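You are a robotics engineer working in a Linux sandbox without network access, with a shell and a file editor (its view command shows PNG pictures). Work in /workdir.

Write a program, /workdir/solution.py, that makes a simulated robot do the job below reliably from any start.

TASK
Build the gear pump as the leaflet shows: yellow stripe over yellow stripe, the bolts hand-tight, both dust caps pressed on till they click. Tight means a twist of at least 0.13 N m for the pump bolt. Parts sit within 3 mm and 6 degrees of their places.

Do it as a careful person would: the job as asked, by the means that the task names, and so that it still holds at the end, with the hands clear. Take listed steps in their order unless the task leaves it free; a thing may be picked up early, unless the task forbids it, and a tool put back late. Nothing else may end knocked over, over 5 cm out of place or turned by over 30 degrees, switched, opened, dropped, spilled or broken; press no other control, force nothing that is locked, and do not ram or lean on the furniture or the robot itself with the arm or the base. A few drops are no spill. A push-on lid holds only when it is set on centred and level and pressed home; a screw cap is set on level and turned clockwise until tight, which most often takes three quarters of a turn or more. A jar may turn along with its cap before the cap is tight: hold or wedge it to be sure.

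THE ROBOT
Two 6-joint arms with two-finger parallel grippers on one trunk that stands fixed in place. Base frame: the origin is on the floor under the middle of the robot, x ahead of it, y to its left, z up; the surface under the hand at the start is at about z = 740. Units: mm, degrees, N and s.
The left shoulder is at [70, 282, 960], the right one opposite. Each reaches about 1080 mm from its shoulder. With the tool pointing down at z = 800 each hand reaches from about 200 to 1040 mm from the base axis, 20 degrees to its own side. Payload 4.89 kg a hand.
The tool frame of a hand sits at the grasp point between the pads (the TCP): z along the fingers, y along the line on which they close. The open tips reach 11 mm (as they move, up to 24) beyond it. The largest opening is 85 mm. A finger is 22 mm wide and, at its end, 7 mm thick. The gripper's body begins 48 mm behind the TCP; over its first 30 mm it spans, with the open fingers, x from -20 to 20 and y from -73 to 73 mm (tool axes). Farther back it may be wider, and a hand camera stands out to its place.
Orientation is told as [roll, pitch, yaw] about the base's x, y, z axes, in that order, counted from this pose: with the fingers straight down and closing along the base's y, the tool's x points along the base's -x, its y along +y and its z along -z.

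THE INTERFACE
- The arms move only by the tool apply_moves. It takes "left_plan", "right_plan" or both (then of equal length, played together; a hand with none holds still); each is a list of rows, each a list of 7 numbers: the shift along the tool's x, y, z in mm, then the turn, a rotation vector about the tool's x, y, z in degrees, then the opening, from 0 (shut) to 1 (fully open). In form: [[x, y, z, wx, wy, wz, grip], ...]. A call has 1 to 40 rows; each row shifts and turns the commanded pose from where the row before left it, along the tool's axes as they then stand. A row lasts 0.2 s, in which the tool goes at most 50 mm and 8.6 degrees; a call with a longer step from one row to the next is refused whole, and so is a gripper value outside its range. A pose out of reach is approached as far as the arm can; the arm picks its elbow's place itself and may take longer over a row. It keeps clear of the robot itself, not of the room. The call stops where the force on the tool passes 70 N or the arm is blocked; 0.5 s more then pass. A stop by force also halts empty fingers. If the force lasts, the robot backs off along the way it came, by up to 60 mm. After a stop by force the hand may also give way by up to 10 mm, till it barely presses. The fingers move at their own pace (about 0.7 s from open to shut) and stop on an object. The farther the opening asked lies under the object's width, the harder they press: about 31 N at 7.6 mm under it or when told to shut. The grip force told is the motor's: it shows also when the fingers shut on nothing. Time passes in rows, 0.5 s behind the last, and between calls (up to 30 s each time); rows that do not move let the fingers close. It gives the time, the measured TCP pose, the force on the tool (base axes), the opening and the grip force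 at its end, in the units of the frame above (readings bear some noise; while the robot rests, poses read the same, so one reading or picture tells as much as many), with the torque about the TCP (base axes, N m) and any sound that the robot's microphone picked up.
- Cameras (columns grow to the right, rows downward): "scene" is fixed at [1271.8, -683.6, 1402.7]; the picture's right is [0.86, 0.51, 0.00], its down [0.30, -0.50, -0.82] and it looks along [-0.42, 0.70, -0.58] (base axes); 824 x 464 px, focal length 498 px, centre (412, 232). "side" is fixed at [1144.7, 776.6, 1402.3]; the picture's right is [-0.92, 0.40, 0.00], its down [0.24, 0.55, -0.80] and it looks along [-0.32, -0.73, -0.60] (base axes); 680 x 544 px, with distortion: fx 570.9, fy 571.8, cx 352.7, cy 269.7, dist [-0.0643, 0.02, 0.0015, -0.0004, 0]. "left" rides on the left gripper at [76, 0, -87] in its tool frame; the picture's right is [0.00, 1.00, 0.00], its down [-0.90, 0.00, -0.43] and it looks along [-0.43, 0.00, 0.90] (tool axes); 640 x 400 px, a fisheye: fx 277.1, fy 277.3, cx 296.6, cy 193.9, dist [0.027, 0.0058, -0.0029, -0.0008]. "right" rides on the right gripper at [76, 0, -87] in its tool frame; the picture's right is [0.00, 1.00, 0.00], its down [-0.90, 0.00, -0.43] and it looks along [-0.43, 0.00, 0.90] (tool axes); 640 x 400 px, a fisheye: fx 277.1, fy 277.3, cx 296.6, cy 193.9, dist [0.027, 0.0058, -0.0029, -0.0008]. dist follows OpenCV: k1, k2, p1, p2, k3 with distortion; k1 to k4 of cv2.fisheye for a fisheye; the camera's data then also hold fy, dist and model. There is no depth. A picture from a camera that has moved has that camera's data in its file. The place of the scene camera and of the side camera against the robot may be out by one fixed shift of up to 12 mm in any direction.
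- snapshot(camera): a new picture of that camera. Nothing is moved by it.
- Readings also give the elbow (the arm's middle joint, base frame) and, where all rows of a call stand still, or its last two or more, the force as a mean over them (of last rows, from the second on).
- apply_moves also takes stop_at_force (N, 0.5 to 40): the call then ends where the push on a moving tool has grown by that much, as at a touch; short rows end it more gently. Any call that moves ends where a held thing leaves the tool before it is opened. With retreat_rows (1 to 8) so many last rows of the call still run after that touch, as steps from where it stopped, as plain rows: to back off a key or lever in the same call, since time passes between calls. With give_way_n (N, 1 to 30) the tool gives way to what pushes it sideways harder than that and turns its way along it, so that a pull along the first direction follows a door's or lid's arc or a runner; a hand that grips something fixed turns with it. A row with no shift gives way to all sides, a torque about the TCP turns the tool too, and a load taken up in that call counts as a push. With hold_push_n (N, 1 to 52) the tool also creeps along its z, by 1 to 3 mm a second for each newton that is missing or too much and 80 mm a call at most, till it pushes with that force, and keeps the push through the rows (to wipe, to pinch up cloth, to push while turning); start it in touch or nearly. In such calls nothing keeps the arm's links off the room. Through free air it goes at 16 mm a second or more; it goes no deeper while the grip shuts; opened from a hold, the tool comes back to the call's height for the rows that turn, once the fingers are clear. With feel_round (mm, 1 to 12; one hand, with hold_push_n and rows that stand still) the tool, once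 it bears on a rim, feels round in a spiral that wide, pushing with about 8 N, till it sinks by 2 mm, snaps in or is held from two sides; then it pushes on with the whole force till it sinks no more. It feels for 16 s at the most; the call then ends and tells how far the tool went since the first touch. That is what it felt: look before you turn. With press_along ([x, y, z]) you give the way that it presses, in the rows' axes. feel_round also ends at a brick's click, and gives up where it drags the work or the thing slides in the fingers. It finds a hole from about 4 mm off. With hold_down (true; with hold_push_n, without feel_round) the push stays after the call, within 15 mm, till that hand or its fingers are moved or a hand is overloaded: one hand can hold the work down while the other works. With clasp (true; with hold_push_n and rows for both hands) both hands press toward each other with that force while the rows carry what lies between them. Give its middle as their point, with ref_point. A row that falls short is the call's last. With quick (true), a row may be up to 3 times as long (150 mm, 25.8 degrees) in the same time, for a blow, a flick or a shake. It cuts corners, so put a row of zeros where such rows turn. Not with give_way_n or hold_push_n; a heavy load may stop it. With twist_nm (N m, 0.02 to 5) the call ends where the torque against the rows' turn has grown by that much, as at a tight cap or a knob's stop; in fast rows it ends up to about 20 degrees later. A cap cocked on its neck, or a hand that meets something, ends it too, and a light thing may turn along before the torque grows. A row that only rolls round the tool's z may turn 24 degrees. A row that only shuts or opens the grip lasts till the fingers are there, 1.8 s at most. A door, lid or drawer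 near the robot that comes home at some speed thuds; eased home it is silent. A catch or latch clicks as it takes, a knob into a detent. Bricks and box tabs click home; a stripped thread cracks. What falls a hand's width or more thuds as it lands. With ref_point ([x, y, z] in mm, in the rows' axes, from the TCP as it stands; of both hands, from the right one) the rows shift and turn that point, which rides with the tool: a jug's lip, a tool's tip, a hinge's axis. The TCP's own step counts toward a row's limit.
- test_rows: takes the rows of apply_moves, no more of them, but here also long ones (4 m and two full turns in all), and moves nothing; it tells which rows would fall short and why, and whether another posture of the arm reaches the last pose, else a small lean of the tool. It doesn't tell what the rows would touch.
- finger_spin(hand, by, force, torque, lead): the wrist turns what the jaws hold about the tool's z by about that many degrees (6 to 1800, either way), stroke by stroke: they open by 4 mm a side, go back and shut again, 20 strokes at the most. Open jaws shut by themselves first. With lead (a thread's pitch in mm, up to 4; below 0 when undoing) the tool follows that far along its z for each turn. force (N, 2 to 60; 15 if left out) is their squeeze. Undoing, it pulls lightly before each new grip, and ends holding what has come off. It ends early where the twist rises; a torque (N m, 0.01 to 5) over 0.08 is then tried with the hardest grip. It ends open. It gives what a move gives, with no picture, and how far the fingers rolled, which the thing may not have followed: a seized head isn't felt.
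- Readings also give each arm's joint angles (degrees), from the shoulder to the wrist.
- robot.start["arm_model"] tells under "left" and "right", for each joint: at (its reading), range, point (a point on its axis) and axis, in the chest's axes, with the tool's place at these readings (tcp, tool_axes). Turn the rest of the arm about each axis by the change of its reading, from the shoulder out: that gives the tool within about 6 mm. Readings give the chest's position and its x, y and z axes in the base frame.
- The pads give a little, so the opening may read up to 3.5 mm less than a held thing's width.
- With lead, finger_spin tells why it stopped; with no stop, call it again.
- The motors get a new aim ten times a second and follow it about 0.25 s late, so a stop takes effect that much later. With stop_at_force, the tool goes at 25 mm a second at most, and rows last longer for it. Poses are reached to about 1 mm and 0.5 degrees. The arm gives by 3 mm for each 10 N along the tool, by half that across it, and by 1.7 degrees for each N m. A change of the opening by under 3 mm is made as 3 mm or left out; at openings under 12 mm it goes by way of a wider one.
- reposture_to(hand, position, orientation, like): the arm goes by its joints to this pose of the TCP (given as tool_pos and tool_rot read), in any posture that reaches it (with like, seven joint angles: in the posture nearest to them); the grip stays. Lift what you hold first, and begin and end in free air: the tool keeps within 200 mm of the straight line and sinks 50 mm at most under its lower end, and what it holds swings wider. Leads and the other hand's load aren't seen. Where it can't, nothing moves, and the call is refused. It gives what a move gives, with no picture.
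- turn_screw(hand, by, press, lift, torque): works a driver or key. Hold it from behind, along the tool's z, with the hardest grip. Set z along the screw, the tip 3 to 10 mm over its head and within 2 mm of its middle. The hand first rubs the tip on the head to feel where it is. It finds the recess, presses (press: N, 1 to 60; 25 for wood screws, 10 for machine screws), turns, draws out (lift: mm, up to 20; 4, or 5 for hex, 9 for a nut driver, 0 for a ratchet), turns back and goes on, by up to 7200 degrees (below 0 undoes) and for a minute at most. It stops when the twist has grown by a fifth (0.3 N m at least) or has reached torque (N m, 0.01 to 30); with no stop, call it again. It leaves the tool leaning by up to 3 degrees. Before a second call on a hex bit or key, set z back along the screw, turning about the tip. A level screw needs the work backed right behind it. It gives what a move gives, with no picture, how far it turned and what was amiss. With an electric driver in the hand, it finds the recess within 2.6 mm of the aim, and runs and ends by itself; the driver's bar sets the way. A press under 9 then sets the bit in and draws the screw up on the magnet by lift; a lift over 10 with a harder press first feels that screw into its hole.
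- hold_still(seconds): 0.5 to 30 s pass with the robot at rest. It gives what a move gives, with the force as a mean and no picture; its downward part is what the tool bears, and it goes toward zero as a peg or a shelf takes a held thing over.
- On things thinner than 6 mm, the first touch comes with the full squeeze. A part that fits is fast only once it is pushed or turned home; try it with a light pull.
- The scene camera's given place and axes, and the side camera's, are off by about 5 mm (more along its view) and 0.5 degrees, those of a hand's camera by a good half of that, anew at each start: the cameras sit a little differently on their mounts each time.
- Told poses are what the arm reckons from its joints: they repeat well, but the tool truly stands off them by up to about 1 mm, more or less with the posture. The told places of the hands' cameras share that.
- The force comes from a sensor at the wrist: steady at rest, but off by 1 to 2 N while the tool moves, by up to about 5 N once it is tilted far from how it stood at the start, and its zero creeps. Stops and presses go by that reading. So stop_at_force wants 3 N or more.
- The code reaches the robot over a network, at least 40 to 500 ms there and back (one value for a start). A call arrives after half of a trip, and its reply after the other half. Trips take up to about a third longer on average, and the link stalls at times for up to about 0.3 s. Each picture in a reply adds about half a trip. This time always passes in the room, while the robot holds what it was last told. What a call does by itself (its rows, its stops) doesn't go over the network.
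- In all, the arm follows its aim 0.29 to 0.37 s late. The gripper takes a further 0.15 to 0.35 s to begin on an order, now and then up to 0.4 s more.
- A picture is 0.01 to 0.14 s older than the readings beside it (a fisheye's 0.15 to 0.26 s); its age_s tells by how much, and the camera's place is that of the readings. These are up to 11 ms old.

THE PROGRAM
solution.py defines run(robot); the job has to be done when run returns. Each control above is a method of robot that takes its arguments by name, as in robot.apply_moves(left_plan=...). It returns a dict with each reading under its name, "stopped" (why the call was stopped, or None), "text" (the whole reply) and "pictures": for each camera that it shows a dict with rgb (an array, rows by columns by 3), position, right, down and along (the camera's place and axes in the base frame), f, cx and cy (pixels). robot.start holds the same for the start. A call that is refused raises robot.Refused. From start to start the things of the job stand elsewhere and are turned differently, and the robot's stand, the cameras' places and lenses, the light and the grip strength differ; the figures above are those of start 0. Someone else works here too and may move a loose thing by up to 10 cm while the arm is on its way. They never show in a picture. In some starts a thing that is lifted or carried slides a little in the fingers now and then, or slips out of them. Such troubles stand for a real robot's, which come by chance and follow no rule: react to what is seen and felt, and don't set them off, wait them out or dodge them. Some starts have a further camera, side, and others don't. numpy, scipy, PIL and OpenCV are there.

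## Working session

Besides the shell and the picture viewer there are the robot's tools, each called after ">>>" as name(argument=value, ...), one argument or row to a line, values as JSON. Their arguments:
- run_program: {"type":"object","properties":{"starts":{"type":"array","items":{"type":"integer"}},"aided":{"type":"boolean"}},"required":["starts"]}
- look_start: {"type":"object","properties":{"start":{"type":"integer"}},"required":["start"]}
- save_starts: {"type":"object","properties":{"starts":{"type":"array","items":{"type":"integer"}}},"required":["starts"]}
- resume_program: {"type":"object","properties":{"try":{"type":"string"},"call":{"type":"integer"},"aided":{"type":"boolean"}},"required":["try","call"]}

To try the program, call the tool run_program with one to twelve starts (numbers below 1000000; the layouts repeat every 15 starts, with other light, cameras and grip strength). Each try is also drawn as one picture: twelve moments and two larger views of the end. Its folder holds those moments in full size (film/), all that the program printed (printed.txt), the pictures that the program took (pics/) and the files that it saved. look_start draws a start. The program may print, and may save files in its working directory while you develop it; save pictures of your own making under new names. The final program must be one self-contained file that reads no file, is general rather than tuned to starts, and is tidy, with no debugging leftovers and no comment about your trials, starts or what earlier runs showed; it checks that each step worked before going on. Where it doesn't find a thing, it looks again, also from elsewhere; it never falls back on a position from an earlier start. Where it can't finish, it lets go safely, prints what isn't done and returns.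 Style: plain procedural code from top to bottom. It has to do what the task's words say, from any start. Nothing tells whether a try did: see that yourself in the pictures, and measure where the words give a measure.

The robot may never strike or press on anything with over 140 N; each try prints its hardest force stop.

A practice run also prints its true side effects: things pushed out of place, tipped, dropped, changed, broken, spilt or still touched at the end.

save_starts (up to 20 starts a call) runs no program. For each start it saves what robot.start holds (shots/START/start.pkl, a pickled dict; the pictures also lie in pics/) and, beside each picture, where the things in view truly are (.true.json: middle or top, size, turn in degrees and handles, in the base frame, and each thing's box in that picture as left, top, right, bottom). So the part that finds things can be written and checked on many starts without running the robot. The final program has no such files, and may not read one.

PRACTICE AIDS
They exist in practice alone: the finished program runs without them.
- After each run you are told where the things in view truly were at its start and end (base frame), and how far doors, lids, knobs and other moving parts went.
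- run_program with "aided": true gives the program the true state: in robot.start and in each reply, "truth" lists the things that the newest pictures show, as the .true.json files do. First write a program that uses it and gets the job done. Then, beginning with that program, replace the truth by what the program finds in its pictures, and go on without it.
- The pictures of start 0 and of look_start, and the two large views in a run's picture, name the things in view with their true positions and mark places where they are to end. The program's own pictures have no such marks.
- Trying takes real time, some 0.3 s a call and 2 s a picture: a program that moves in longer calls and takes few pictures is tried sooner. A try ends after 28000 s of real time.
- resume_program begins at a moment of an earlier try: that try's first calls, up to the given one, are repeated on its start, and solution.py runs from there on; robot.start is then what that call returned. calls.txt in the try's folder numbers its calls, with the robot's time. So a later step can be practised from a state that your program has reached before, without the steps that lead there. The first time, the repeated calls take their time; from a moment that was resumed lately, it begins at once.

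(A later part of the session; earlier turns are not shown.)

```bash
cd /workdir && cat src/60_handling.py
```

```text
# ---------------------------------------------------------------- taking and leaving

def pose_like(thing, wanted):
    """Of the poses that put a part where it is, the one most like the wanted one."""
    if thing["way"] != "lying" and thing["kind"] not in PLATES:
        return shifted(wanted, (thing["pose"] - wanted)[:3, 3])
    poses = same_poses(thing["kind"], thing["way"], thing["pose"])
    return poses[np.argmin(gap(poses, wanted)[1])]


def draw_back(hand, rise=0.0):
    """Lifts the hand straight by rise, and takes it on to where it has room."""
    start, balls, things = raised(world["aim"][hand], rise), carried_balls(hand), obstacles(hand)
    ways = unit(np.vstack([UP, UP - start[:3, 2], -start[:3, 2], UP + ring(1, 8), 0.12 * UP + ring(1, 12)]))
    reaches = np.arange(0, 61, 4.0)
    poses = np.array([shifted(start, reach * way) for way in ways for reach in reaches])
    joints = joints_for(hand, poses)
    able, joints = within_ranges(joints).reshape(len(ways), -1), np.nan_to_num(joints)
    room = room_at(hand, joints, balls, things).reshape(-1, *able.shape)
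    able &= (room >= np.minimum(room[..., :1] - 0.4, 3)).all(0)
    able[:, 0] = True
    shut_room = room_at(hand, joints, balls if world["held"] else hand_balls(0), things).min(0).reshape(able.shape)
    merit = np.minimum(np.minimum(room.min(0), shut_room), 18) - 0.03 * reaches + 2 * ways[:, 2:]
    goal = poses[np.argmax(np.where(np.cumprod(able, 1), merit, -np.inf))]
    if not play(hand, between(world["aim"][hand], start, 4) + between(start, goal, 5), stop_at_force=16):
        raise Trouble("the hand is caught")
    take_up_drift(hand)


def holds(hand, width):
    return -3.5 < opening(hand) - width < 2.5 and opening(hand) > world["grip"][hand] + 1.5


def close_in(thing, plan):
    """Brings the open fingers round a part, looking twice. Gives False where it has moved too far for the plan."""
    hand, grip = plan["hand"], plan["grip"]
    world["grip"][hand] = grip["open"]
    travel(hand, plan["from"] @ grip["tool"] @ frame((0, 0, -STAND_OFF)))
    for back, nearer in ((STAND_OFF, 22), (22, 0)):
        if not spot(thing, look(hand)) and back == STAND_OFF and not thing.get("confirmed"):
            log("   not seen", middle_of(thing), true_near(thing))  # DEV
            search_near(thing)
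            return False
        pose = pose_like(thing, plan["from"])
        tool, (distance, angle) = pose @ grip["tool"], gap(pose, plan["from"])
        log("   close in", back, thing["way"], middle_of(thing), "moved %.1f %.1f" % (distance, angle), true_near(thing))  # DEV
        blocked = np.isinf(strain(hand, tool[None], grip["open"], obstacles(hand, thing)))
        if distance > 6 or angle > 12 or blocked:
            if back < STAND_OFF:
                draw_back(hand)
            return False
        lined_up = tool @ frame((0, 0, 4 - back))
        if not play(hand, between(world["aim"][hand], lined_up, 4, 2) + between(lined_up, tool @ frame((0, 0, -nearer)), 4), stop_at_force=6):
            log("   stopped at", (inverse(tool) @ tool_pose(hand))[:3, 3])  # DEV
            if gap(tool_pose(hand), tool)[0] > 3:
                raise Trouble("something is in the fingers' way")
            play(hand, [raised(world["aim"][hand], 1)])
    return True


def pick(thing, plan):
    """Takes a part up and notes how it sits in the fingers. Gives False where the plan has to be made anew."""
    hand, grip = plan["hand"], plan["grip"]
    if not close_in(thing, plan):
        return False
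    set_grip(hand, grip["width"] - 4 if thing["kind"] in CAPS else 0)
    log("   gripped", opening(hand), force_on(hand))  # DEV
    if not holds(hand, grip["width"]):
        if thing.get("confirmed") and opening(hand) < world["grip"][hand] + 2:
            world["ruled out"].append(dict(thing))
        set_grip(hand, grip["open"])
        draw_back(hand)
        search_near(thing)
        raise Trouble("the fingers missed the " + thing["kind"])
    pose, share = fit_resting(thing, [look(hand)], others(thing), 0.7, spans=(3, 2, 1.5))
    log("   fit gripped", (inverse(tool_pose(hand)) @ (pose - thing["pose"]))[:3, 3], "share %.2f" % share)  # DEV
    if share > 0.5:
        thing["pose"] = pose
    place = pose_like(thing, plan["from"])
    slip = inverse(tool_pose(hand)) @ place @ grip["tool"]
    log("   slip", slip[:3, 3], turn_of(slip))  # DEV
    seat = frame(slip[:3, 3] * (1, 0, 1), turn_of(slip) * (0, 1, 0)) @ inverse(grip["tool"])
    rise = thing["sunk"] + 5 if thing["sunk"] else 3
    world["held"] = {"thing": thing, "pose": seat, "grip": grip, "from": place, "mouth": place[2, 3] + rise}
    draw_back(hand, rise)
    return True


def check_hold(hand):
    """Makes sure that the part is still held, and follows it where it has slid in the fingers."""
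    held, view = world["held"], look(hand)
    if not holds(hand, held["grip"]["width"]):
        raise Trouble("the " + held["thing"]["kind"] + " has left the fingers")
    tool, pinch = tool_pose(hand), (0, 0, tip_reach(held["grip"]["width"]) - 8)
    down = -tool[2, :3] * (1, 0, 1)

    def seat_for(numbers):
        return shifted(turned(held["pose"], (0, numbers[3], 0), pinch), numbers[0] * down + (numbers[1], numbers[4], numbers[2]))

    def fit_for(spread, spans):
        return fit_edges(held["thing"], lambda numbers: [(view, tool @ seat_for(numbers))], spread, spans)

    numbers, share = fit_for((0.5, 0.15, 0.15, 0.4, 0.3), (2.5, 2, 1.5))
    wide, wide_share = fit_for((4, 2, 2, 4, 0.3), (10, 7, 5, 3, 2, 1.5))
    log("   in hand", numbers, "%.2f" % share, "wide", wide, "%.2f" % wide_share, "width", opening(hand))  # DEV
    keep_view(view, held["thing"], tool @ seat_for(numbers), "held")  # DEV
    log_true(held["thing"], tool, held["pose"])  # DEV
    if wide_share > max(share + 0.2, 0.55):
        numbers, share = wide, wide_share
    if share > 0.5:
        held["pose"] = seat_for(numbers * (1, 1, 1, 1, 0))


def swing(thing, plan):
    """Pinches a lying part askew, so that it swings round, and lets go of it again."""
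    if close_in(thing, plan):
        set_grip(plan["hand"], 0)
        thing["pose"] = pose_like(thing, plan["from"]) @ plan["grip"]["swing"]
        set_grip(plan["hand"], plan["grip"]["open"])
        draw_back(plan["hand"])
        search_near(thing)


def shove_from(thing, plan):
    """Takes the shut fingers near their start. Gives that pose, or None where the part has moved since the plan was made."""
    hand, before = plan["hand"], thing["pose"]
    world["grip"][hand] = 0
    travel(hand, plan["tool"] @ frame((0, 0, -STAND_OFF)))
    if not spot(thing, look(hand)) and not thing.get("confirmed"):
        search_near(thing)
        return None
    distance, angle = gap(pose_like(thing, before), before)
    log("   shove: moved %.1f %.1f" % (distance, angle), true_near(thing))  # DEV
    return plan["tool"] if distance < 3.5 and angle < 10 else None


def drag(thing, plan):
    """Draws a part over the bench under the shut fingertips."""
    hand, tool = plan["hand"], shove_from(thing, plan)
    if tool is not None:
        feel(hand, raised(tool, 6) @ frame((0, 0, -4)), 6)
        if abs(feel(hand, raised(world["aim"][hand], -16), 4, 1.5) - 7) > 5:
            raise Trouble("the fingertips missed the " + thing["kind"])
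        start = world["aim"][hand]
        press(hand, [start] * 8 + between(start, shifted(start, plan["shift"]), 4), 9)
        thing["pose"] = shifted(thing["pose"], (tool_pose(hand) - start)[:3, 3] * (1, 1, 0))
        draw_back(hand, 10)
        search_near(thing)


def sweep(thing, plan):
    """Pushes a part over the bench ahead of the shut fingertips."""
    hand, tool = plan["hand"], shove_from(thing, plan)
    if tool is not None:
        if feel(hand, tool, 5) > 3:
            raise Trouble("something is in the fingers' way")
        start = raised(world["aim"][hand], 0.5)
        left = feel(hand, shifted(start, plan["shift"]), 9)
        thing["pose"] = shifted(plan["to"], -left * unit(plan["shift"]))
        feel(hand, shifted(world["aim"][hand], -6 * unit(plan["shift"])), 9)
        draw_back(hand)
        search_near(thing)


def slide_leaflet(_, plan):
    """Pushes the leaflet's stand along with the shut fingertips, and looks where it has come to."""
    hand, back, (foot, leaflet) = plan["hand"], -15 * unit(plan["shift"]), named("leaflet", "leaflet foot")
    world["grip"][hand] = 0
    travel(hand, shifted(plan["tool"], back))
    feel(hand, shifted(plan["tool"], plan["shift"]), 20)
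    glide(hand, shifted(plan["tool"], back), 6)
    views = looks_at(carry(plan["tool"], (0, 0, tip_reach(0))), 170, 2)
    fits = [fit_resting(dict(leaflet, pose=shifted(leaflet["pose"], share * plan["shift"])), views, others(leaflet), 4, spans=(8, 6, 4, 3, 2))
            for share in (1, 0.5, 0)]
    log("   slid", [((one[0] - leaflet["pose"])[:3, 3], "%.2f" % one[1]) for one in fits])  # DEV
    leaflet["pose"] = max(fits, key=lambda one: one[1])[0]
    foot["pose"] = leaflet["pose"] @ inverse(frame(*LEAFLET_ON_FOOT))


def let_go(hand, pose, width):
    thing, world["held"] = world["held"]["thing"], None
    thing["pose"] = pose
    set_grip(hand, width)
    draw_back(hand)


def set_down(hand, pose, rise=0.0):
    """Sets the held part down in this pose; rise is the depth of the hole that it goes into."""
    held = world["held"]
    travel(hand, raised(pose, rise + 12) @ inverse(held["pose"]))
    if not work_in(hand, pose, 8 if rise < 10 else 4, 4):
        raise Trouble("the " + held["thing"]["kind"] + " could not be set down")
    let_go(hand, pose, held["grip"]["open"])


def fetch(thing, plan):
    """Takes a part to another rest on the bench. One that may topple there is looked at anew; a cap's ends look alike, and keep their sides."""
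    if pick(thing, plan):
        set_down(plan["hand"], plan["to"])
        unsteady = plan["way"] != thing["way"] or "gear" in thing["kind"]
        thing.update(make_rest(plan["way"]), pose=plan["rest"], confirmed=False)
        found = unsteady and search_near(thing)
        if found and found["kind"] in CAPS and found["pose"][:3, 2] @ plan["rest"][:3, 2] < 0 and found["way"] == "lying" == plan["way"]:
            found["pose"] = end_for_end(found)


# ---------------------------------------------------------------- fitting

def force_on(hand):
    return np.array(world["reply"][hand + "_wrist_force"])


def circle(hand, radius, about):
    """One round under a light push, with a slight twist about a point."""
    centre = raised(world["aim"][hand], -2.2)
    rounds = zip(ring(radius, 10), ring(0.4 * radius, 5).tolist() * 2)
    poses = [shifted(turned(centre, twist[1] * UP, about), shift) for shift, twist in rounds]
    play(hand, [centre, *poses, poses[0], centre, raised(centre, 2.2)])


def work_in(hand, goal, slack, beyond):
    """Lowers the held part to a pose under a light push, and feels for the way wherever it catches."""
    held, tries, level, hanging = world["held"], 0, np.inf, force_on(hand)
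    kind, tool = held["thing"]["kind"], raised(goal, -beyond) @ inverse(held["pose"])
    while tries < 5:
        glide(hand, shifted(tool, (world["aim"][hand] - tool)[2, 3] * UP), 1.5)
        left = feel(hand, tool, 5, 1.0 if kind in PLATES else 1.6) - beyond
        log("   felt left %.1f" % left, "force", force_on(hand) - hanging, "moment", np.array(world["reply"][hand + "_moment"]), "off", (tool_pose(hand) - tool)[:2, 3], world["reply"]["stopped"])  # DEV
        if not holds(hand, held["grip"]["width"]):
            raise Trouble("the " + kind + " has left the fingers")
        if left < slack:
            return True
        tries, level = 0 if left < level - 2 else tries + 1, min(level, left)
        about = carry(tool @ held["pose"], (0, 0, 0))
        if kind == "drive gear" and abs(left - 22) < 5:
            glide(hand, raised(world["aim"][hand], 3))
            tool = turned(tool, (9, -18, 27, -36, 13, 9)[tries] * UP, about)
        elif kind not in PLATES and tries in (0, 2):
            press(hand, [world["aim"][hand]] * 2, 9, feel_round=3 + tries)
            log("   feel_round", (tool_pose(hand) - tool)[:3, 3], {k: v for k, v in world["reply"].items() if not k.startswith(("left", "right", "chest", "text", "pictures", "truth"))})  # DEV
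            if (tool_pose(hand) - tool)[2, 3] - beyond < left - 2:
                tool = shifted(tool, (tool_pose(hand) - tool)[:3, 3] * (1, 1, 0))
                if (tool_pose(hand) - tool)[2, 3] - beyond < slack:
                    return True
            else:
                glide(hand, raised(world["aim"][hand], 4))
        else:
            circle(hand, 0.8 + 0.45 * tries, about)
            side = (force_on(hand) - hanging) * (1, 1, 0)
            log("   circle", (tool_pose(hand) - tool)[:3, 3], force_on(hand) - hanging)  # DEV
            tool = shifted(tool, np.clip(side / 6, -0.6, 0.6))
    return False


def fit(thing, plan):
    """Takes a part to its place in the pump, works it in and lets go."""
    if not pick(thing, plan):
        return
    hand, held, step, seat = plan["hand"], world["held"], plan["step"], plan["to"]
    rise, lift = step[2] - step[1][2], release_lift(step, plan["grip"])
    travel(hand, raised(seat, rise + 13) @ inverse(held["pose"]))
    held["mouth"] = seat[2, 3] + rise + 8
    for _ in range(3):
        check_hold(hand)
        feel(hand, raised(seat, rise + 5) @ inverse(held["pose"]), 8, 4)
        take_up_drift(hand)
        if work_in(hand, raised(seat, lift), 2.5 if lift else 6, 0 if lift else 3):
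            thing.update(make_rest("upright", seat[2, 3]), fitted=step)
            return let_go(hand, seat, plan["grip"]["release"])
        feel(hand, raised(seat, rise + 13) @ inverse(held["pose"]), 16)
    raise Trouble("the " + step[0] + " does not go in")


def over_part(step, width, low, tilts, yaws, leads=0.0):
    """Takes the handier hand, with this opening, over a fitted part. Gives it, and its pose with the tips at low."""
    choices = []
    for hand in SIDE:
        places = [(seat_pose(hand, step) @ flat(0, 0, 0, yaw), tilt) for yaw in yaws for tilt in both_ways(*tilts)]
        poses = np.array([tips_at(place, tilt, low + 12, width, leads * np.sign(tilt)) for place, tilt in places])
        extra = np.array([abs(tilt) / 10 for _, tilt in places])
        if step[0] == "bolt":
            extra = 5 * extra + np.nan_to_num(joints_for(hand, poses)[:, 5] / 60) ** 2
        pose, cost = easiest(hand, poses, width, extra)
        choices.append((cost + 1.2 * (hand != world["busy"]), hand, pose))
    cost, hand, pose = min(choices)
    if np.isinf(cost):
        raise Trouble("the " + step[0] + " is out of reach")
    world["grip"][hand] = width
    travel(hand, pose)
    return hand, raised(pose, -12)


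def touch_top(step):
    """Feels how far over its due height a fitted part's top stands, and rubs it down where it is caught."""
    kind = step[0]
    top = PIECES[kind][0]["half"][2] * 2 if kind in PLATES else height_of(kind)
    width, yaws = (48, (0, 180)) if kind in PLATES else (15 * (kind == "bushing"), range(0, 360, 15))
    hand, tool = over_part(step, width, top, (0, 3, 6, 9, 14), yaws, 8.0)
    for radius in (1.0, 1.8, 2.5, 0):
        over = feel(hand, raised(tool, -10), 5, 1.6) - 10
        log("   touch", hand, "over %.1f" % over)  # DEV
        if over < 2.2 or not radius:
            return hand, tool, over
        circle(hand, radius, tool[:3, 3])


def follow_cover(thing):
    """Measures how the cover sits within its play. Gives whether its stripe lies over the base's."""
    hand, seat = world["busy"], seat_pose(world["busy"], STEPS[10])
    views = looks_at(carry(seat, (0, 0, 28)), 75, 1, [hand])
    pose, share = fit_resting(dict(thing, pose=seat), views, others(thing), 1.0, 0.3, (4, 3, 2, 1.5))
    keep_view(views[0], thing, pose, "cover")  # DEV
    shift = inverse(seat) @ pose
    log("   cover", shift[:3, 3], turn_of(shift), "share %.2f" % share)  # DEV
    if share > 0.5:
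        world["cover shift"] = flat(*shift[:2, 3], 0, yaw_of(shift))
    right, wrong = (evidence(dict(thing, pose=seat @ flat(0, 0, 0, yaw)), views, []) for yaw in (0, 180))
    log("   cover stripe %.2f %.2f" % (right, wrong))  # DEV
    return wrong < right + 0.1


def tighten(step):
    """Turns a bolt that stands in its hole till the twist rises. The fingertips stay level with its head's last place."""
    hand, tool = over_part(step, 29, height_of("bolt") - BOLT_TRAVEL - 6, (0, 2, 4), range(0, 360, 15))
    log("   spin tilt %.1f" % np.degrees(np.arccos(-tool[2, 2])), joints_for(hand, tool))  # DEV
    for _ in range(6):
        set_grip(hand, 29)
        glide(hand, raised(tool, max((tool_pose(hand) - tool)[2, 3], 2)), 4)
        if feel(hand, tool, 6, 2) > 2:
            raise Trouble("the fingers do not get round the bolt")
        reply = note(world["robot"].finger_spin(hand=hand, by=600, torque=0.3, lead=0.1))
        world["aim"][hand], world["grip"][hand] = tool_pose(hand), opening(hand)
        log("   spin", (tool_pose(hand) - tool)[:3, 3], opening(hand), reply[hand + "_moment"], {k: v for k, v in reply.items() if not k.startswith(("left", "right", "chest", "text", "pictures", "truth"))})  # DEV
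        tight = any(words in str(reply["stopped"]) for words in ("twist", "too hard"))
        if tight:
            break
    set_grip(hand, 29)
    draw_back(hand, 10)
    return tight


def press_home(hand, tool):
    """Presses on a cap, harder and harder, till it snaps."""
    for push in (25, 38, 52):
        if "snap" not in world["sounds"]:
            if push < 40:
                feel(hand, raised(tool, -25), push, 1.5)
            else:
                press(hand, [world["aim"][hand]] * 10, push)
            log("   pressed", push, (tool_pose(hand) - tool)[2, 3], force_on(hand), world["sounds"])  # DEV
    return "snap" in world["sounds"]
```

```bash
cd /workdir && cat src/00_head.py src/05_kit.py src/20_motion.py src/70_run.py
```

```text
"""Builds the gear pump as its leaflet shows. Units: mm, degrees, N.

The hands' cameras map the bench and are calibrated on the pump's base. Each part is then
looked at closely, gripped, set down and gripped anew where reach asks for it, worked into
its place under a light push, and checked by touch.
"""
import functools
import itertools

import cv2
import numpy as np
from scipy import ndimage
from scipy.spatial.transform import Rotation

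BENCH = 740.0
SIDE = {"left": 1, "right": -1}
DOWN = np.diag([-1.0, 1.0, -1.0, 1.0])
UP = np.array([0.0, 0.0, 1.0])

world = {}


class Trouble(Exception):
    """Something that another attempt may get over."""


# ---------------------------------------------------------------- the kit

# Logarithms of red over green, blue over green and brightness, each relative to the bench mat.
COLOURS = {"mat": (0, 0, 0), "orange": (0.61, -0.2, 0), "slate": (0.08, 0.23, 0.2), "wood": (0.38, -0.2, 0.2),
           "bronze": (0.5, -0.62, 0.1), "steel": (0.16, 0.15, 0.5), "grey": (0.14, 0.17, 0.1),
           "black": (0.16, 0.15, -0.4), "yellow": (0.33, -0.8, 0.4),
           "red": (1.15, 0.06, 0), "blue": (-0.24, 0.72, 0)}


def slab(colour, size_x, size_y, low, high, corner=4.0, at=(0, 0), edged=True):
    """A box with rounded upright edges; edged says that its outline shows well in pictures."""
    return {"colour": colour, "middle": np.array([*at, (low + high) / 2]), "corner": corner, "edged": edged,
            "half": np.array([size_x, size_y, high - low]) / 2, "chamfer": 0.0}


def rod(colour, diameter, low, high, at=(0, 0), edged=True, chamfer=0.0):
    return dict(slab(colour, diameter, diameter, low, high, diameter / 2, at, edged), chamfer=chamfer)


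def pair(x, radius):
    return [(-x, 0, radius), (x, 0, radius)]


BORE_X, DOWEL_X, PORT_Y = 15.5, 46.0, 15.0
BOLT_PLACES = [(-42, -19), (42, 19), (42, -19), (-42, 19)]
BOLT_HOLES = [(x, y, 5.6) for x, y in BOLT_PLACES]
STRIPE_X = -27.5
FOOT_PLATE = 8.0
LEAFLET_ON_FOOT = ((0, -9, 137), (60, 0, 0))

# Each shape stands on z = 0 as in the finished pump; the holes are in its first piece, a cap's from below.
PIECES = {
    "leaflet": [slab(None, 420, 305, -1.5, 1.5, 1)],
    "leaflet foot": [slab("no mat", 420, 190, 0, 6, 1)],
    "base": [slab("slate", 108, 58, 42, 62), slab("orange", 170, 100, 0, FOOT_PLATE, 2, edged=False),
             *(slab(None, 14, 58, FOOT_PLATE, 42, 1, (x, 0), False) for x in (-46, 46)),
             *(slab(None, 90, 10, 7, FOOT_PLATE, 1, (0, y), False) for y in (-40, 40))],
    "tall rack": [slab("wood", 190, 50, 0, 60)],
    "low rack": [slab("wood", 180, 40, 0, 45)],
    "plate stand": [slab(None, 96, 72, 0, 8.5)],
    "wear plate": [slab("bronze", 108, 58, 0, 8)],
    "housing": [slab("steel", 108, 58, 0, 22)],
    "cover": [slab("black", 108, 58, 0, 28), slab("yellow", 8, 17, 27, 28.2, 0.5, (STRIPE_X, -20.5)),
              rod(None, 15.5, 28, 42, (0, PORT_Y)), rod(None, 10.5, 28, 42, (0, -PORT_Y))],
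    "drive gear": [rod("grey", 12, 0, 100, chamfer=1.0), rod("grey", 36, 56, 78, edged=False)],
    "idler gear": [rod("grey", 12, 0, 62, chamfer=1.0), rod("grey", 36, 18, 40, edged=False)],
    "dowel": [rod("grey", 8, 0, 50, chamfer=1.0)],
    "bushing": [rod("bronze", 20, 0, 20, chamfer=0.4)],
    "bolt": [rod("steel", 10, 21, 65), rod("grey", 9, 0, 21), rod("steel", 20, 65, 67), rod("steel", 17, 67, 76)],
    "red cap": [rod("red", 18, 0, 18, chamfer=0.7)],
    "blue cap": [rod("blue", 23, 0, 18, chamfer=0.7)],
}
HOLES = {
    "base": pair(BORE_X, 10.3) + pair(DOWEL_X, 4.2) + BOLT_HOLES,
    "wear plate": pair(BORE_X, 10.7) + pair(DOWEL_X, 4.4) + BOLT_HOLES,
    "housing": pair(BORE_X, 18.7) + pair(DOWEL_X, 4.4) + BOLT_HOLES,
    "cover": BOLT_HOLES,
    "bushing": [(0, 0, 6.5)],
    "red cap": [(0, 0, 6.0)],
    "blue cap": [(0, 0, 8.5)],
}
SHELVES = {"wear plate": 9, "idler gear": 42, "dowel": 34}
PLATES, CAPS = ("wear plate", "housing", "cover"), ("red cap", "blue cap")
COUNTS = {"wear plate": 1, "housing": 1, "cover": 1, "idler gear": 1, "drive gear": 1, "dowel": 2,
          "bushing": 4, "red cap": 1, "blue cap": 1, "bolt": 4}
SMALL = [kind for kind in COUNTS if kind not in PLATES]

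# The leaflet's steps: the part, the place of its foot in the base's frame, and the height at which it first meets a guide.
STEPS = ([("bushing", (x, 0, 50), 62) for x in (-BORE_X, BORE_X)]
         + [("dowel", (x, 0, 50), 62) for x in (-DOWEL_X, DOWEL_X)]
         + [("wear plate", (0, 0, 62), 100), ("idler gear", (BORE_X, 0, 52), 70), ("drive gear", (-BORE_X, 0, 14), 70),
            ("housing", (0, 0, 70), 114)]
         + [("bushing", (x, 0, 92), 114) for x in (-BORE_X, BORE_X)]
         + [("cover", (0, 0, 92.7), 114)]
         + [("bolt", (x, y, 62), 121) for x, y in BOLT_PLACES]
         + [("red cap", (0, -PORT_Y, 122), 135), ("blue cap", (0, PORT_Y, 122), 135)])
BOLT_TRAVEL = 6.0

# The width by which an upright part is held, and how far down it the fingertips may reach.
HOLDS = {"bushing": (20, 8), "dowel": (8, 30), "idler gear": (12, 44), "drive gear": (12, 82), "bolt": (18, 68.5),
         "red cap": (18, 6), "blue cap": (23, 6), "wear plate": (58, 1), "housing": (58, 4), "cover": (58, 8)}


# ---------------------------------------------------------------- talking to the robot

def note(reply):
    world["reply"] = reply
    world["sounds"] += str(reply.get("heard", ""))
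    return reply


def tool_pose(hand):
    reply = world["reply"]
    pose = frame(reply[hand + "_tool_pos"])
    pose[:3, :3] = Rotation.from_euler("xyz", reply[hand + "_tool_rot"], degrees=True).as_matrix()
    return pose @ DOWN


def opening(hand):
    return world["reply"][hand + "_width"]


def play(hand, poses, **options):
    """Runs the commanded pose through these poses. Gives False where the robot stopped early."""
    for first in range(0, len(poses), 40):
        way = np.array([world["aim"][hand], *poses[first:first + 40]])
        steps = inverse(way[:-1]) @ way[1:]
        rows = np.c_[steps[:, :3, 3], turn_of(steps), np.full(len(steps), min(world["grip"][hand] / 85, 1))]
        reply = note(world["robot"].apply_moves(**{hand + "_plan": rows.tolist()}, **options))
        world["aim"][hand], reached = way[-1], tool_pose(hand)
        if reply["stopped"] or "hold_push_n" in options:
            line = unit(way[-1, :3, 3] - way[0, :3, 3])
            on_line = shifted(way[-1], line * ((reached - way[-1])[:3, 3] @ line))
            distance, angle = gap(on_line, reached)
            world["aim"][hand] = on_line if "stop_at_force" in options and distance < 1.5 and angle < 2 else reached
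        if "blocked" in str(reply["stopped"]):
            raise Trouble("the arm was blocked")
        if reply["stopped"]:
            return False
    return True


def take_up_drift(hand):
    """In free air: draws the reckoned commanded pose toward the measured one."""
    aim, reached = world["aim"][hand], tool_pose(hand)
    distance, angle = gap(aim, reached)
    share = 1.0 if distance > 1.5 or angle > 1.2 else 0.4
    world["aim"][hand] = shifted(aim @ frame(turn=share * turn_of(inverse(aim) @ reached)), share * (reached - aim)[:3, 3])


def glide(hand, pose, step=15.0):
    """A straight move through free air."""
    if not play(hand, between(world["aim"][hand], pose, step)):
        raise Trouble("the arm was stopped on its way")
    take_up_drift(hand)


def feel(hand, pose, push, step=3.0):
    """A straight move that ends at a touch. Gives the distance that is left."""
    start = world["aim"][hand]
    play(hand, between(start, pose, step), stop_at_force=push)
    return (pose - tool_pose(hand))[:3, 3] @ unit((pose - start)[:3, 3])


def press(hand, poses, push, **options):
    """Runs through these poses while pushing straight down."""
    play(hand, poses, hold_push_n=push, press_along=(-world["aim"][hand][2, :3]).tolist(), **options)


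def set_grip(hand, width):
    world["grip"][hand] = width
    play(hand, [world["aim"][hand]])


def obstacles(hand, *spared):
    """What this hand has to keep clear of, the other arm's resting place included."""
    idle_arm = make_thing("arm", flat(400, -530 * SIDE[hand], 1060), [slab(None, 700, 300, 0, 450)])
    return others(world["held"] and world["held"]["thing"], *spared) + [idle_arm]


def carried_balls(hand):
    """Balls that enclose the hand and what it holds."""
    held = world["held"]
    if not held:
        return np.vstack([hand_balls(opening(hand)), hand_balls(world["grip"][hand])])
    skin = carry(held["pose"], skin_of(held["thing"]["kind"]))
    return np.vstack([hand_balls(opening(hand)), np.c_[skin, np.zeros(len(skin))]])


def parking_pose(hand):
    return flat(600, 520 * SIDE[hand], 1090) @ DOWN


def route_to(hand, goal):
    """A free way to a pose, if need be straight up at first or by way of the hand's parking place."""
    start, balls, things = world["aim"][hand], carried_balls(hand), obstacles(hand)
    choices = [[start, goal], [start, parking_pose(hand), goal]]
    if np.isfinite(strain(hand, raised(start, 25)[None], opening(hand), things)[0]):
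        choices.insert(1, [raised(start, 25), goal])
    for stops in choices:
        legs = [find_route(hand, a, b, balls, things, bool(world["held"])) for a, b in zip(stops, stops[1:])]
        if all(leg is not None for leg in legs):
            return np.concatenate([[start, *between(start, stops[0], 3)], *legs])
    world["failed"].append(goal)
    raise Trouble("no free way for the arm")


def travel(hand, goal):
    """Takes the hand to a pose round everything, slowly at both ends. The other arm makes room first."""
    if world["busy"] not in (None, hand):
        park(world["busy"])
    world["busy"] = hand
    route = route_to(hand, goal)
    distance, angle = gap(route[:-1], route[1:])
    gone = np.cumsum(distance)
    pace, turn_pace = (18, 6) if world["held"] else (36, 7.5)
    rows = np.cumsum(np.maximum(distance / np.minimum(pace, 8 + 0.35 * np.minimum(gone, gone[-1] - gone)), angle / turn_pace))
    chosen = [route[0]] + [route[1:][rows <= row][-1] for row in np.arange(1, rows[-1]) if rows[0] <= row] + [goal]
    if not play(hand, [pose for a, b in zip(chosen, chosen[1:]) for pose in between(a, b, 48, 8.4)]):
        raise Trouble("the arm was stopped on its way")
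    take_up_drift(hand)
    distance, angle = gap(world["aim"][hand], goal)
    if distance > 15 or angle > 8:
        raise Trouble("the arm fell short")
    if distance > 1.5 or angle > 1.2:
        glide(hand, goal)


def park(hand):
    travel(hand, parking_pose(hand))
    world["busy"] = None


def failures_like(tools):
    """A cost for each tool pose that is like one which has failed."""
    return sum(1.5 * (sum(gap(tools.reshape(-1, 4, 4), tool)) < 25).reshape(tools.shape[:-2]) for tool in world["failed"])


def easiest(hand, poses, width, extra=0.0):
    """The tool pose that is least awkward and near at hand, with its cost."""
    with np.errstate(invalid="ignore"):
        far = np.nan_to_num(abs(joints_for(hand, poses) - joints_for(hand, world["aim"][hand])).max(1))
    cost = strain(hand, poses, width, obstacles(hand)) + far / 400 + failures_like(poses) + extra
    return poses[np.argmin(cost)], cost.min()


def look(hand):
    note(world["robot"].hold_still(seconds=0.5))
    picture = world["robot"].snapshot(camera=hand)["pictures"][hand]
    return make_view(hand, picture, tool_pose(hand), opening(hand))


def slant_of(poses, point):
    """The tangent of the angle from the vertical under which the hand's camera sees a point given in the tool's frame."""
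    ray = poses[..., :3, :3] @ (np.array(point) - CAMERA_PLACE)
    return length(ray[..., :2]) / np.maximum(-ray[..., 2], 1)


def viewpoint(hand, point, distance, views):
    """A tool pose for a steep look at a point, from farther off if need be and unlike these views, with its cost."""
    settings = np.array(list(itertools.product(range(0, 360, 15), (-55, -45, -35, -25, -12, 0, 15, 30), (0, 50, 110))))
    poses = np.array([shifted(pointing(yaw, tilt), point) @ frame((0, 0, -distance - more)) for yaw, tilt, more in settings])
    rays = unit(poses[:, :3, :3] @ CAMERA_PLACE + poses[:, :3, 3] - point)
    alike = sum(3 * np.maximum(1 - length(rays - unit(eye_of(view) - point)) / 0.7, 0) for view in views)
    return easiest(hand, poses, 85, slant_of(poses, (0, 0, distance)) ** 2 + alike + settings[:, 2] / 20)


def looks_at(point, distance, count, hands=SIDE):
    """Views of a point from unlike sides, each by whichever of these hands has the better one."""
    views = []
    for _ in range(count):
        pose, cost, hand = min(((*viewpoint(hand, point, distance, views), hand) for hand in hands),
                               key=lambda choice: choice[1] + 1.5 * (choice[2] != world["busy"]))
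        if not np.isfinite(cost):
            raise Trouble("no place to look from")
        travel(hand, pose)
        if world["grip"][hand] < 85:
            set_grip(hand, 85)
        views.append(look(hand))
    return views


# ---------------------------------------------------------------- the job

PATIENCE = 6


def recover(on_the_spot):
    """Brings the working hand back to a known state, empty and in free air. A held part is put back, or set down on the spot."""
    hand, held = world["busy"], world["held"]
    if hand is None:
        return
    world["aim"][hand] = tool_pose(hand)
    if not held or not holds(hand, held["grip"]["width"]):
        world["held"] = None
        if held:
            held["thing"]["pose"] = shifted(held["from"], (tool_pose(hand) @ held["pose"] - held["from"])[:3, 3] * (1, 1, 0))
        draw_back(hand)
    elif on_the_spot:
        feel(hand, raised(world["aim"][hand], BENCH - world["aim"][hand][2, 3]), 5)
        let_go(hand, tool_pose(hand) @ held["pose"], held["grip"]["open"])
    else:
        draw_back(hand, max(held["mouth"] - (tool_pose(hand) @ held["pose"])[2, 3], 0))
        set_down(hand, held["from"], held["thing"]["sunk"])
    if held:
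        search_near(held["thing"])


def attempt(action, *arguments):
    """Gives the action's result, or False after a trouble, from which it recovers."""
    try:
        return action(*arguments)
    except Exception as trouble:
        world["troubles"].append(str(trouble))
        print("Trouble:", trouble)
        log_trouble()  # DEV
    for on_the_spot in (False, False, True, True):
        try:
            recover(on_the_spot)
            return False
        except Exception as trouble:
            print("Trouble:", trouble)
            log_trouble()  # DEV
    raise Trouble("the hand could not be freed")


def move_part(thing, step):
    """One move toward getting this part into the pump or, with no step, to a handier place."""
    moved, plan = plan_move(thing, step)
    if not plan:
        search_near(thing)
        raise Trouble("no grip on the " + thing["kind"])
    log("  plan", moved["kind"], middle_of(moved), moved["way"], plan["move"].__name__, plan["hand"], "tilt %.0f" % np.degrees(np.arccos(-plan["tool"][2, 2])), "cost %.1f" % plan["cost"], plan.get("way", ""), plan["shift"] if "shift" in plan else plan["to"][:3, 3])  # DEV
    try:
        plan["move"](moved, plan)
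    except Trouble:
        world["failed"].append(plan["tool"])
        raise


def place_part(step):
    """Makes the next move for a step. What has fallen on the pump comes first, then what has strayed, then the handiest."""
    fallen = [thing for thing in loose(*COUNTS) if distance_to([finished_pump()], carry(thing["pose"], skin_of(thing["kind"]))).min() < 1]
    parts = fallen or [thing for thing in loose(step[0]) if thing.get("confirmed")] or loose(step[0])
    if parts:
        thing = min(parts, key=lambda thing: least_cost(pick_options(thing)))
        move_part(thing, step if thing["kind"] == step[0] else None)
    elif not search_everywhere(step[0]):
        raise Trouble("no " + step[0] + " is to be seen")


def unseat(thing, step, over, yaw):
    """Takes a part that sits wrongly in the pump for a loose one, so that it is lifted out and put in anew."""
    pose = raised(thing["pose"], over) @ flat(0, 0, 0, yaw)
    thing.update(pose=pose, floor=pose[2, 3], on=named("base")[0], sunk=max(step[2] - step[1][2] - over, 1), fitted=False, confirmed=True)
    raise Trouble("the " + step[0] + " sits wrongly")


def finish_part(step):
    """Checks a placed part by touch, and tightens or presses it. One that is not there is searched for."""
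    kind, thing = step[0], fitted_part(step)
    hand, tool, over = touch_top(step)
    sunk = BOLT_TRAVEL if kind == "bolt" else 0
    pressed = kind in CAPS and abs(over) < 4 and press_home(hand, tool)
    draw_back(hand, 4)
    if over < -sunk - 3:
        world["ruled out"].append(dict(thing))
        search_near(thing)
        return False
    if over > (4 if kind in CAPS else 2.2):
        unseat(thing, step, over, 0)
    if kind == "cover" and not follow_cover(thing):
        unseat(thing, step, over, 180)
    if kind == "bolt":
        tight = tighten(step)
        hand, tool, over = touch_top(step)
        draw_back(hand, 4)
        thing["pose"] = raised(seat_pose(hand, step), over)
        follow_cover(named("cover")[0])
        if not tight or over > 1.5 - sunk:
            raise Trouble("the bolt is not tight on the cover")
    if kind in CAPS and not pressed:
        raise Trouble("the " + kind + " has not clicked")
    return True


def do_step(step):
    """Places and finishes a part, in as many moves as it takes, till one trouble keeps coming back."""
    world["sounds"], world["troubles"] = "", []
    for _ in range(28):
        if not fitted_part(step):
            attempt(place_part, step)
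        if fitted_part(step) and attempt(finish_part, step):
            return
        if any(world["troubles"].count(trouble) >= PATIENCE for trouble in world["troubles"]):
            break
    raise Trouble("too many attempts at the " + step[0])


def check_the_map():
    """Looks more closely at the parts that showed only faintly, and for those that did not show."""
    for thing in loose(*COUNTS):
        if thing["floor"] == BENCH and thing["score"] < 0.24:
            attempt(search_near, thing)
    for kind, count in COUNTS.items():
        for _ in range(count - len(named(kind))):
            attempt(search_everywhere, kind)


def fetch_early():
    """Moves to handier places the parts that the growing pump would put out of reach."""
    for turn in range(12):
        awkward = [thing for thing in loose(*COUNTS) if not thing["sunk"] and gets_out_of_reach(thing)]
        if not awkward or len(world["troubles"]) > PATIENCE:
            return
        attempt(move_part, awkward[turn % len(awkward)], None)


def put_leaflet_back():
    """Slides the leaflet home where it has been moved beyond its leeway. Gives whether it is within that."""
    for leaflet in named("leaflet"):
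        if length(leaflet["pose"][:3, 3] - leaflet["home"]) > LEAFLET_LEEWAY + 8:
            plan = slide_plan(0)
            if np.isinf(plan["cost"]):
                raise Trouble("the leaflet is out of reach")
            slide_leaflet(leaflet, plan)
            return False
    return True


def build():
    if not any(attempt(learn_the_bench) for _ in range(3)):
        raise Trouble("the bench could not be mapped")
    check_the_map()
    fetch_early()
    while world["steps"]:
        do_step(world["steps"][0])
        world["steps"].pop(0)
    if not any(attempt(put_leaflet_back) for _ in range(4)):
        raise Trouble("the leaflet is not back in its place")


def clear_the_hands():
    for _ in range(3):
        if world["busy"]:
            attempt(park, world["busy"])


def run(robot):
    robot = watch(robot)  # DEV
    world.update({"robot": robot, "reply": robot.start, "sounds": "", "busy": None, "held": None, "things": [], "pump": {},
                  "ruled out": [], "surveys": 0, "troubles": [], "failed": [], "cover shift": np.eye(4), "steps": list(STEPS)})
    world.update(aim={hand: tool_pose(hand) for hand in SIDE}, grip=dict.fromkeys(SIDE, 85.0), mount=dict.fromkeys(SIDE, np.eye(4)))
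    for stage in (build, clear_the_hands):
        try:
            stage()
        except Exception as trouble:
            print("Stopped:", trouble)
            log_trouble()  # DEV
    print("Not done: " + ", ".join(step[0] for step in world["steps"]) if world["steps"] else "The pump is built.")
    summary()  # DEV
```

```bash
cd /workdir && sed -n 130,398p src/40_survey.py
```

```text
    for plate in named("wear plate"):
        world["things"].append(make_thing("plate stand", raised(plate["pose"], -SHELVES["wear plate"])))
    if not named("base"):
        raise Trouble("the pump's base is not to be seen")
    blank_out(coarse, world["things"])
    add_clutter(coarse, views)
    world["things"] += [make_thing("rail", flat(x, 0, BENCH), [slab(None, 70, 1800, 0, 88)]) for x in world["bench"][:, 0] + (-45, 45)]


def map_small_things(views):
    """Adds the small parts, as they stand in the rack or on the bench."""
    for rack in named("tall rack"):
        chart = make_chart(views, middle_of(rack)[:2] - 115, middle_of(rack)[:2] + 115, 1.5)
        for kind in ("idler gear", "dowel"):
            add_found(chart, kind, make_rest("upright", BENCH + SHELVES[kind], rack))
    chart = make_chart(views, *world["bench"], 2.5)
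    blank_out(chart, world["things"])
    for kind in ("red cap", "blue cap", "bushing", "bolt", "drive gear"):
        for thing in add_found(chart, kind, make_rest("lying" if kind == "bolt" else "upright")):
            thing["pose"] = fit_resting(thing, views, others(thing), 2, spans=(3, 2, 1.5))[0]


# ---------------------------------------------------------------- calibration

def varied_poses(hand, point, count):
    """Tool poses that show a point from sides, heights and parts of the picture as unlike as can be."""
    settings = np.array(list(itertools.product(range(0, 360, 30), (-30, -12, 0, 25), (-45, 0, 45), (62, 90, 135))), float)
    poses = np.array([shifted(pointing(yaw, tilt), point) @ frame((-10, aside, -far)) for yaw, tilt, aside, far in settings])
    able = strain(hand, poses, 85, obstacles(hand)) < 1.5
    if able.sum() < count:
        raise Trouble("the pump's base is out of reach")
    settings, poses = settings[able], poses[able]
    traits = np.c_[poses[:, :3, 0], 2 * poses[:, :2, 2], settings[:, 2] / 90, settings[:, 3] / 70]
    chosen = [0]
    while len(chosen) < count:
        chosen.append(np.argmax(length(traits[:, None] - traits[chosen]).min(1)))
    return sorted(poses[chosen], key=lambda pose: joints_for(hand, pose)[5])


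def fit_mount(base, views):
    """Fits the camera's seat on the hand and the base's pose together. Gives how well they suit, and both."""
    mount, pose = np.eye(4), base["pose"]

    def scene(numbers):
        seat = mount @ frame(numbers[:3], numbers[3:6])
        return [(dict(view, mount=seat), pose @ flat(*numbers[6:])) for view in views]

    for spread, spans in ((6, (14, 10, 7, 5)), (4, (5, 4, 3, 2, 1.5, 1.5))):
        numbers, share = fit_edges(base, scene, [spread] * 3 + [0.4] * 3 + [spread, spread, 1, 2], spans)
        view, pose = scene(numbers)[0]
        mount = view["mount"]
    return share, mount, pose


def stripe_evidence(pose, views):
    """Above 0 where the views show the yellow stripe on the front of a base with this pose."""
    points = carry(pose, [(STRIPE_X + x, -29, z) for x in (-2, 0, 2) for z in (48, 52, 56)])
    total = 0.0
    for view in views:
        pixels, facing = project(view, points), unit(eye_of(view) - points[4]) @ -pose[:3, 1]
        total += max(facing - 0.12, 0) * (sample(view["free"], pixels) * (likeness(sample(view["rgb"], pixels), "yellow") - 0.1)).mean()
    return total


def calibrate():
    """Each hand looks at the base from many sides, to learn where its camera sits and where the pump stands."""
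    base, views = named("base")[0], []
    for hand in ("right", "left"):
        own = []
        for pose in varied_poses(hand, carry(base["pose"], (0, 0, 62)), 8):
            travel(hand, pose)
            own.append(look(hand))
        fits = [fit_mount(dict(base, pose=shifted(base["pose"], shift)), own) for shift in [0 * UP, *ring(8, 5)]]
        share, world["mount"][hand], world["pump"][hand] = max(fits, key=lambda one: one[0])
        log("calibrated", hand, world["mount"][hand][:3, 3], turn_of(world["mount"][hand]), world["pump"][hand][:3, 3], yaw_of(world["pump"][hand]), share)  # DEV
        if share < 0.7:
            raise Trouble("the cameras could not be calibrated")
        base["pose"], views = world["pump"][hand], views + own
    half_turn = flat(0, 0, 0, 180)
    log("stripe", stripe_evidence(base["pose"], views), stripe_evidence(base["pose"] @ half_turn, views))  # DEV
    if stripe_evidence(base["pose"] @ half_turn, views) > stripe_evidence(base["pose"], views):
        world["pump"] = {hand: pose @ half_turn for hand, pose in world["pump"].items()}


def learn_the_bench():
    """Maps the bench roughly, calibrates the cameras, and maps it again. Gives True when that has worked."""
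    world["things"] = [make_thing("unknown", flat(850, 0, BENCH), [slab(None, 800, 1600, 0, 215)])]
    views = survey()
    map_large_things(views)
    world["things"].append(make_thing("unknown", flat(850, 0, BENCH), [slab(None, 800, 1600, 0, 100)]))
    calibrate()
    for rack in named("tall rack"):
        views += [view for x in (-45, 45) for view in looks_at(carry(rack["pose"], (x, 0, 70)), 110, 1)]
    map_large_things(views)
    named("base")[0]["pose"] = world["pump"]["left"]
    map_small_things(views)
    return True


# ---------------------------------------------------------------- looking closely

def stands_out(kind, on):
    colours = PIECES[kind][0]["colour"], on["pieces"][0]["colour"] or "wood"
    return length(np.subtract(*(COLOURS[colour] for colour in colours))) > 0.42


def rests_of(kind):
    """All the ways in which a loose part may rest."""
    ways = ["upright"] + ["lying"] * (kind not in PLATES) + ["upside down"] * (kind in CAPS)
    tops = named("base", "tall rack", "low rack", "plate stand", *PLATES)
    tops += [make_thing("foot plate", base["pose"], base["pieces"][1:2]) for base in named("base")]
    rests = [make_rest(way) for way in ways]
    rests += [make_rest(way, top_of(on), on) for on in tops for way in ways if stands_out(kind, on)]
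    return rests + [make_rest("upright", BENCH + SHELVES[kind], rack) for rack in named("tall rack") if kind in SHELVES and kind not in PLATES]


def judge(guess, views, neighbours, **freedom):
    """Fits a resting part to the views, and notes how well its colours and its outline then suit them."""
    pose, share = fit_resting(guess, views, neighbours, **freedom)
    colours = evidence(dict(guess, pose=pose), views, neighbours)
    if guess["sunk"] and PIECES[guess["kind"]][0]["colour"] == "grey":
        colours = max(colours, 0.25)
    if share * colours > 0.1: log("      guess", guess["kind"], guess["way"], guess["floor"], np.round(carry(pose, guess["middle"]), 1), "%.0f" % yaw_of(pose @ inverse(resting(guess["kind"], guess["way"]))), "ev %.2f share %.2f" % (colours, share))  # DEV
    return dict(guess, pose=pose, share=share, merit=share * colours)


def let_lean(guess, views, neighbours):
    """The guess itself or, where that suits the views clearly better, the same part leaning on something."""
    skin, best, fixed = skin_of(guess["kind"]), guess, [other for other in neighbours if other["kind"] not in COUNTS or other["fitted"]]
    turns = np.outer((0, 11, -11), np.cross(UP, guess["pose"][:3, 2])) if guess["way"] == "lying" else [0 * UP, *ring(11, 4, yaw_of(guess["pose"]))]
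    for turn in turns if guess["way"] == "lying" or guess["kind"] in PLATES and not guess["fitted"] else []:
        pose = turned(guess["pose"], turn, middle_of(guess))
        pose = raised(pose, guess["floor"] - carry(pose, skin)[:, 2].min())
        leaning = judge(dict(guess, pose=pose), views, neighbours, lift=3.0, spans=(8, 5, 3, 2, 1.5))
        points = carry(leaning["pose"], skin)
        depth = -min(points[:, 2].min() - BENCH, distance_to(fixed, points).min(), 0)
        differs = abs(points - carry(guess["pose"], skin))[:, 2].max() > 3
        if differs and depth < 2.5 and leaning["share"] > guess["share"] + 0.08 and leaning["merit"] > best["merit"]:
            best = dict(leaning, pose=raised(leaning["pose"], depth))
    return best


def seated_guesses(kind):
    """A part of this kind in each seat of the pump that is due for one and empty."""
    steps = itertools.takewhile(lambda step: step[0] == kind, world["steps"])
    return [dict(make_thing(kind, seat_pose(world["busy"], step)), way="upright", floor=BENCH + step[1][2], on=None,
                 sunk=step[2] - step[1][2], score=0.0, fitted=step) for step in steps if not fitted_part(step)]


def guesses_for(kind, rests, views, middle, reach, neighbours):
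    """Where within reach of a place the views may show a part of this kind, the likeliest first."""
    guesses = []
    for (floor, _), alike in itertools.groupby(rests, lambda rest: (rest["floor"], id(rest["on"]))):
        alike, low, high = list(alike), middle[:2] - reach, middle[:2] + reach
        if alike[0]["on"]:
            corners = carry(alike[0]["on"]["pose"], alike[0]["on"]["corners"])[:, :2]
            low, high = np.maximum(low, corners.min(0) - 40), np.minimum(high, corners.max(0) + 40)
        if (high - low).min() < 50:
            continue
        chart = make_chart(views, low, high, 1.5 if (high - low).max() < 300 else 2.5)
        blank_out(chart, [other for other in neighbours if top_of(other) > floor + alike[0]["sunk"] + 1])
        for rest in alike:
            found = [candidate(kind, rest, pose, score) for score, pose in matches(chart, kind, rest["way"], floor)[:60]]
            found = [guess for guess in found if can_be(guess, neighbours)][:2 if rest["on"] else 5]
            if rest["way"] == "lying" or kind == "cover":
                found += [dict(guess, pose=end_for_end(guess)) for guess in found]
            guesses += [judge(guess, views, neighbours) for guess in found]
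    return sorted(guesses, key=lambda guess: -guess["merit"])


def tumbled_guesses(kind, views, middle, reach, neighbours):
    """Where a plate may have come to rest any way up: on the bench, against something, or on top of the pump."""
    base, found, guesses = named("base")[0], [], []
    turns = [(0, 0, 0)] + [tuple(angle * axis) for angle in np.arange(22.5, 181 if kind == "cover" else 91, 22.5) for axis in np.eye(3)[:2]]
    for place, extent, floors, most in ((middle, reach, [0], 180), (middle_of(base), 130, (24, 48, 72, 96), 45)):
        chart = make_chart(views, place[:2] - extent, place[:2] + extent, 4.0)
        for floor, turn in itertools.product(floors, [turn for turn in turns if max(turn) <= most]):
            alike = [dict(make_thing(kind, pose), score=score, **make_rest(way_of(pose))) for score, pose in matches(chart, kind, turn, BENCH + floor)[:20]]
            found += [guess for guess in alike if can_be(guess, neighbours)][:2]
    for first in sorted(found, key=lambda guess: -guess["score"])[:24]:
        other = first["pose"] @ flat(0, 0, 0, 180) if first["way"] == "upright" else turned(first["pose"], 180 * UP, carry(first["pose"], 14 * UP))
        for pose in (first["pose"], other)[:1 + (kind == "cover")]:
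            guess = judge(dict(first, pose=pose), views, neighbours, spread=5, lift=5, spans=(10, 7, 5, 3, 2, 1.5))
            low = carry(guess["pose"], skin_of(kind))[:, 2].min()
            if low > BENCH - 3 and can_be(guess, neighbours):
                perch = {"on": base, "sunk": max(BENCH + 114 - low, 1)} if low > BENCH + FOOT_PLATE + 3 else {}
                guesses.append(dict(guess, pose=raised(guess["pose"], max(BENCH - low, 0)), floor=max(low, BENCH), **perch))
    return guesses


def all_guesses(kind, views, middle, reach):
    """The same for every way to rest, in the pump too."""
    seated = [judge(guess, views, world["things"], spread=0.7) for guess in seated_guesses(kind)
              if (abs(middle_of(guess)[:2] - middle[:2]) < reach).all() and not ruled_out(guess)]
    neighbours = [other for other in world["things"] if kind not in PLATES or other["fitted"] or other["kind"] not in SMALL]
    guesses = guesses_for(kind, rests_of(kind), views, middle, reach, neighbours)
    if kind in PLATES and not any(guess["merit"] > 0.3 and guess["share"] > 0.7 for guess in seated + guesses):
        guesses += tumbled_guesses(kind, views, middle, reach + 50, neighbours)
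    return seated + [guess for guess in guesses if all(length(middle_of(guess) - middle_of(other)) > 4 for other in seated)]


def spot(thing, view):
    """Follows a part in a close view, also where it has been pushed aside. Gives whether it shows."""
    neighbours, middle = others(thing), middle_of(thing)
    best = judge(thing, [view], neighbours)
    if not thing["on"]:
        for guess in guesses_for(thing["kind"], [make_rest(thing["way"], thing["floor"])], [view], middle, 130, neighbours)[:1]:
            rival = guess["share"] > best["share"] or length(middle_of(guess) - middle) > 25
            best = guess if rival and guess["merit"] > max(1.2 * best["merit"], 0.17) else best
    shows = best["merit"] > 0.12 or best["share"] > 0.8
    keep_view(view, best, best["pose"], "spot" if shows else "lost")  # DEV
    if shows:
        thing["pose"] = best["pose"]
    return shows


def likeliest(guesses):
    return sorted(guesses, key=lambda guess: -guess["merit"] - 0.3 * guess["score"] + 0.06 * bool(guess["on"]))


def best_guess(first, views):
    """What close views make of the place of a first guess."""
    guesses = likeliest(all_guesses(first["kind"], views, middle_of(first), 70))[:4]
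    guesses += [] if first["fitted"] else [judge(first, views, world["things"])]
    return max((let_lean(guess, views, world["things"]) for guess in guesses), key=lambda guess: guess["merit"], default=first)


def looks_round(guess, distance):
    """Views of a guessed part from three sides, with the arm kept clear of it."""
    world["things"].append(dict(guess, kind="unknown"))
    try:
        return looks_at(middle_of(guess), distance, 3)
    finally:
        world["things"] = others(*named("unknown"))


def confirm(guesses, count, least):
    """Looks at so many of the likeliest places from three sides each, and maps the part where it shows best. Gives it, or None."""
    places, finds = [], []
    for guess in likeliest(guesses):
        place = middle_of(guess)
        if len(places) < count and all(length(place - other) > 30 for other in places) and all(find["merit"] < 0.16 for find in finds):
            places.append(place)
            views = looks_round(guess, 90)
            best = best_guess(guess, views)
            for i, view in enumerate(views): keep_view(view, best, best["pose"], "found%d" % i)  # DEV
            log("   found", best["kind"], best["way"], best["floor"], middle_of(best), "axis", best["pose"][:3, 2], "merit %.2f share %.2f" % (best["merit"], best["share"]), bool(best["fitted"]), true_near(best))  # DEV
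            finds += [dict(best, confirmed=True)] if best["merit"] > least and best["share"] > 0.42 else []
    found = max(finds, key=lambda find: find["merit"], default=None)
    world["things"] += [found] if found else []
    return found


def search_everywhere(kind):
    """Looks for a part all over the bench, from other places each time. Gives it, or None."""
    places = [(x, y, BENCH) for y in (-300, 0, 300) for x in (720, 960)] + ring(60, 5)[world["surveys"] % 5]
    views = survey() + [view for place in places for view in looks_at(place, 200, 1)]
    middle = world["bench"].mean(0)
    found = confirm(all_guesses(kind, views, middle, world["bench"][1] - middle), 6, 0.08)
    if not found:
        world["ruled out"] = []
    return found


def search_near(thing):
    """Takes a part off the map, and looks for it round its last place, then farther off. Gives it, or None."""
    kind, middle = thing["kind"], middle_of(thing)
    world["things"] = others(thing)
    return confirm(all_guesses(kind, looks_round(thing, 200), middle, 260), 3, 0.16) or search_everywhere(kind)
```

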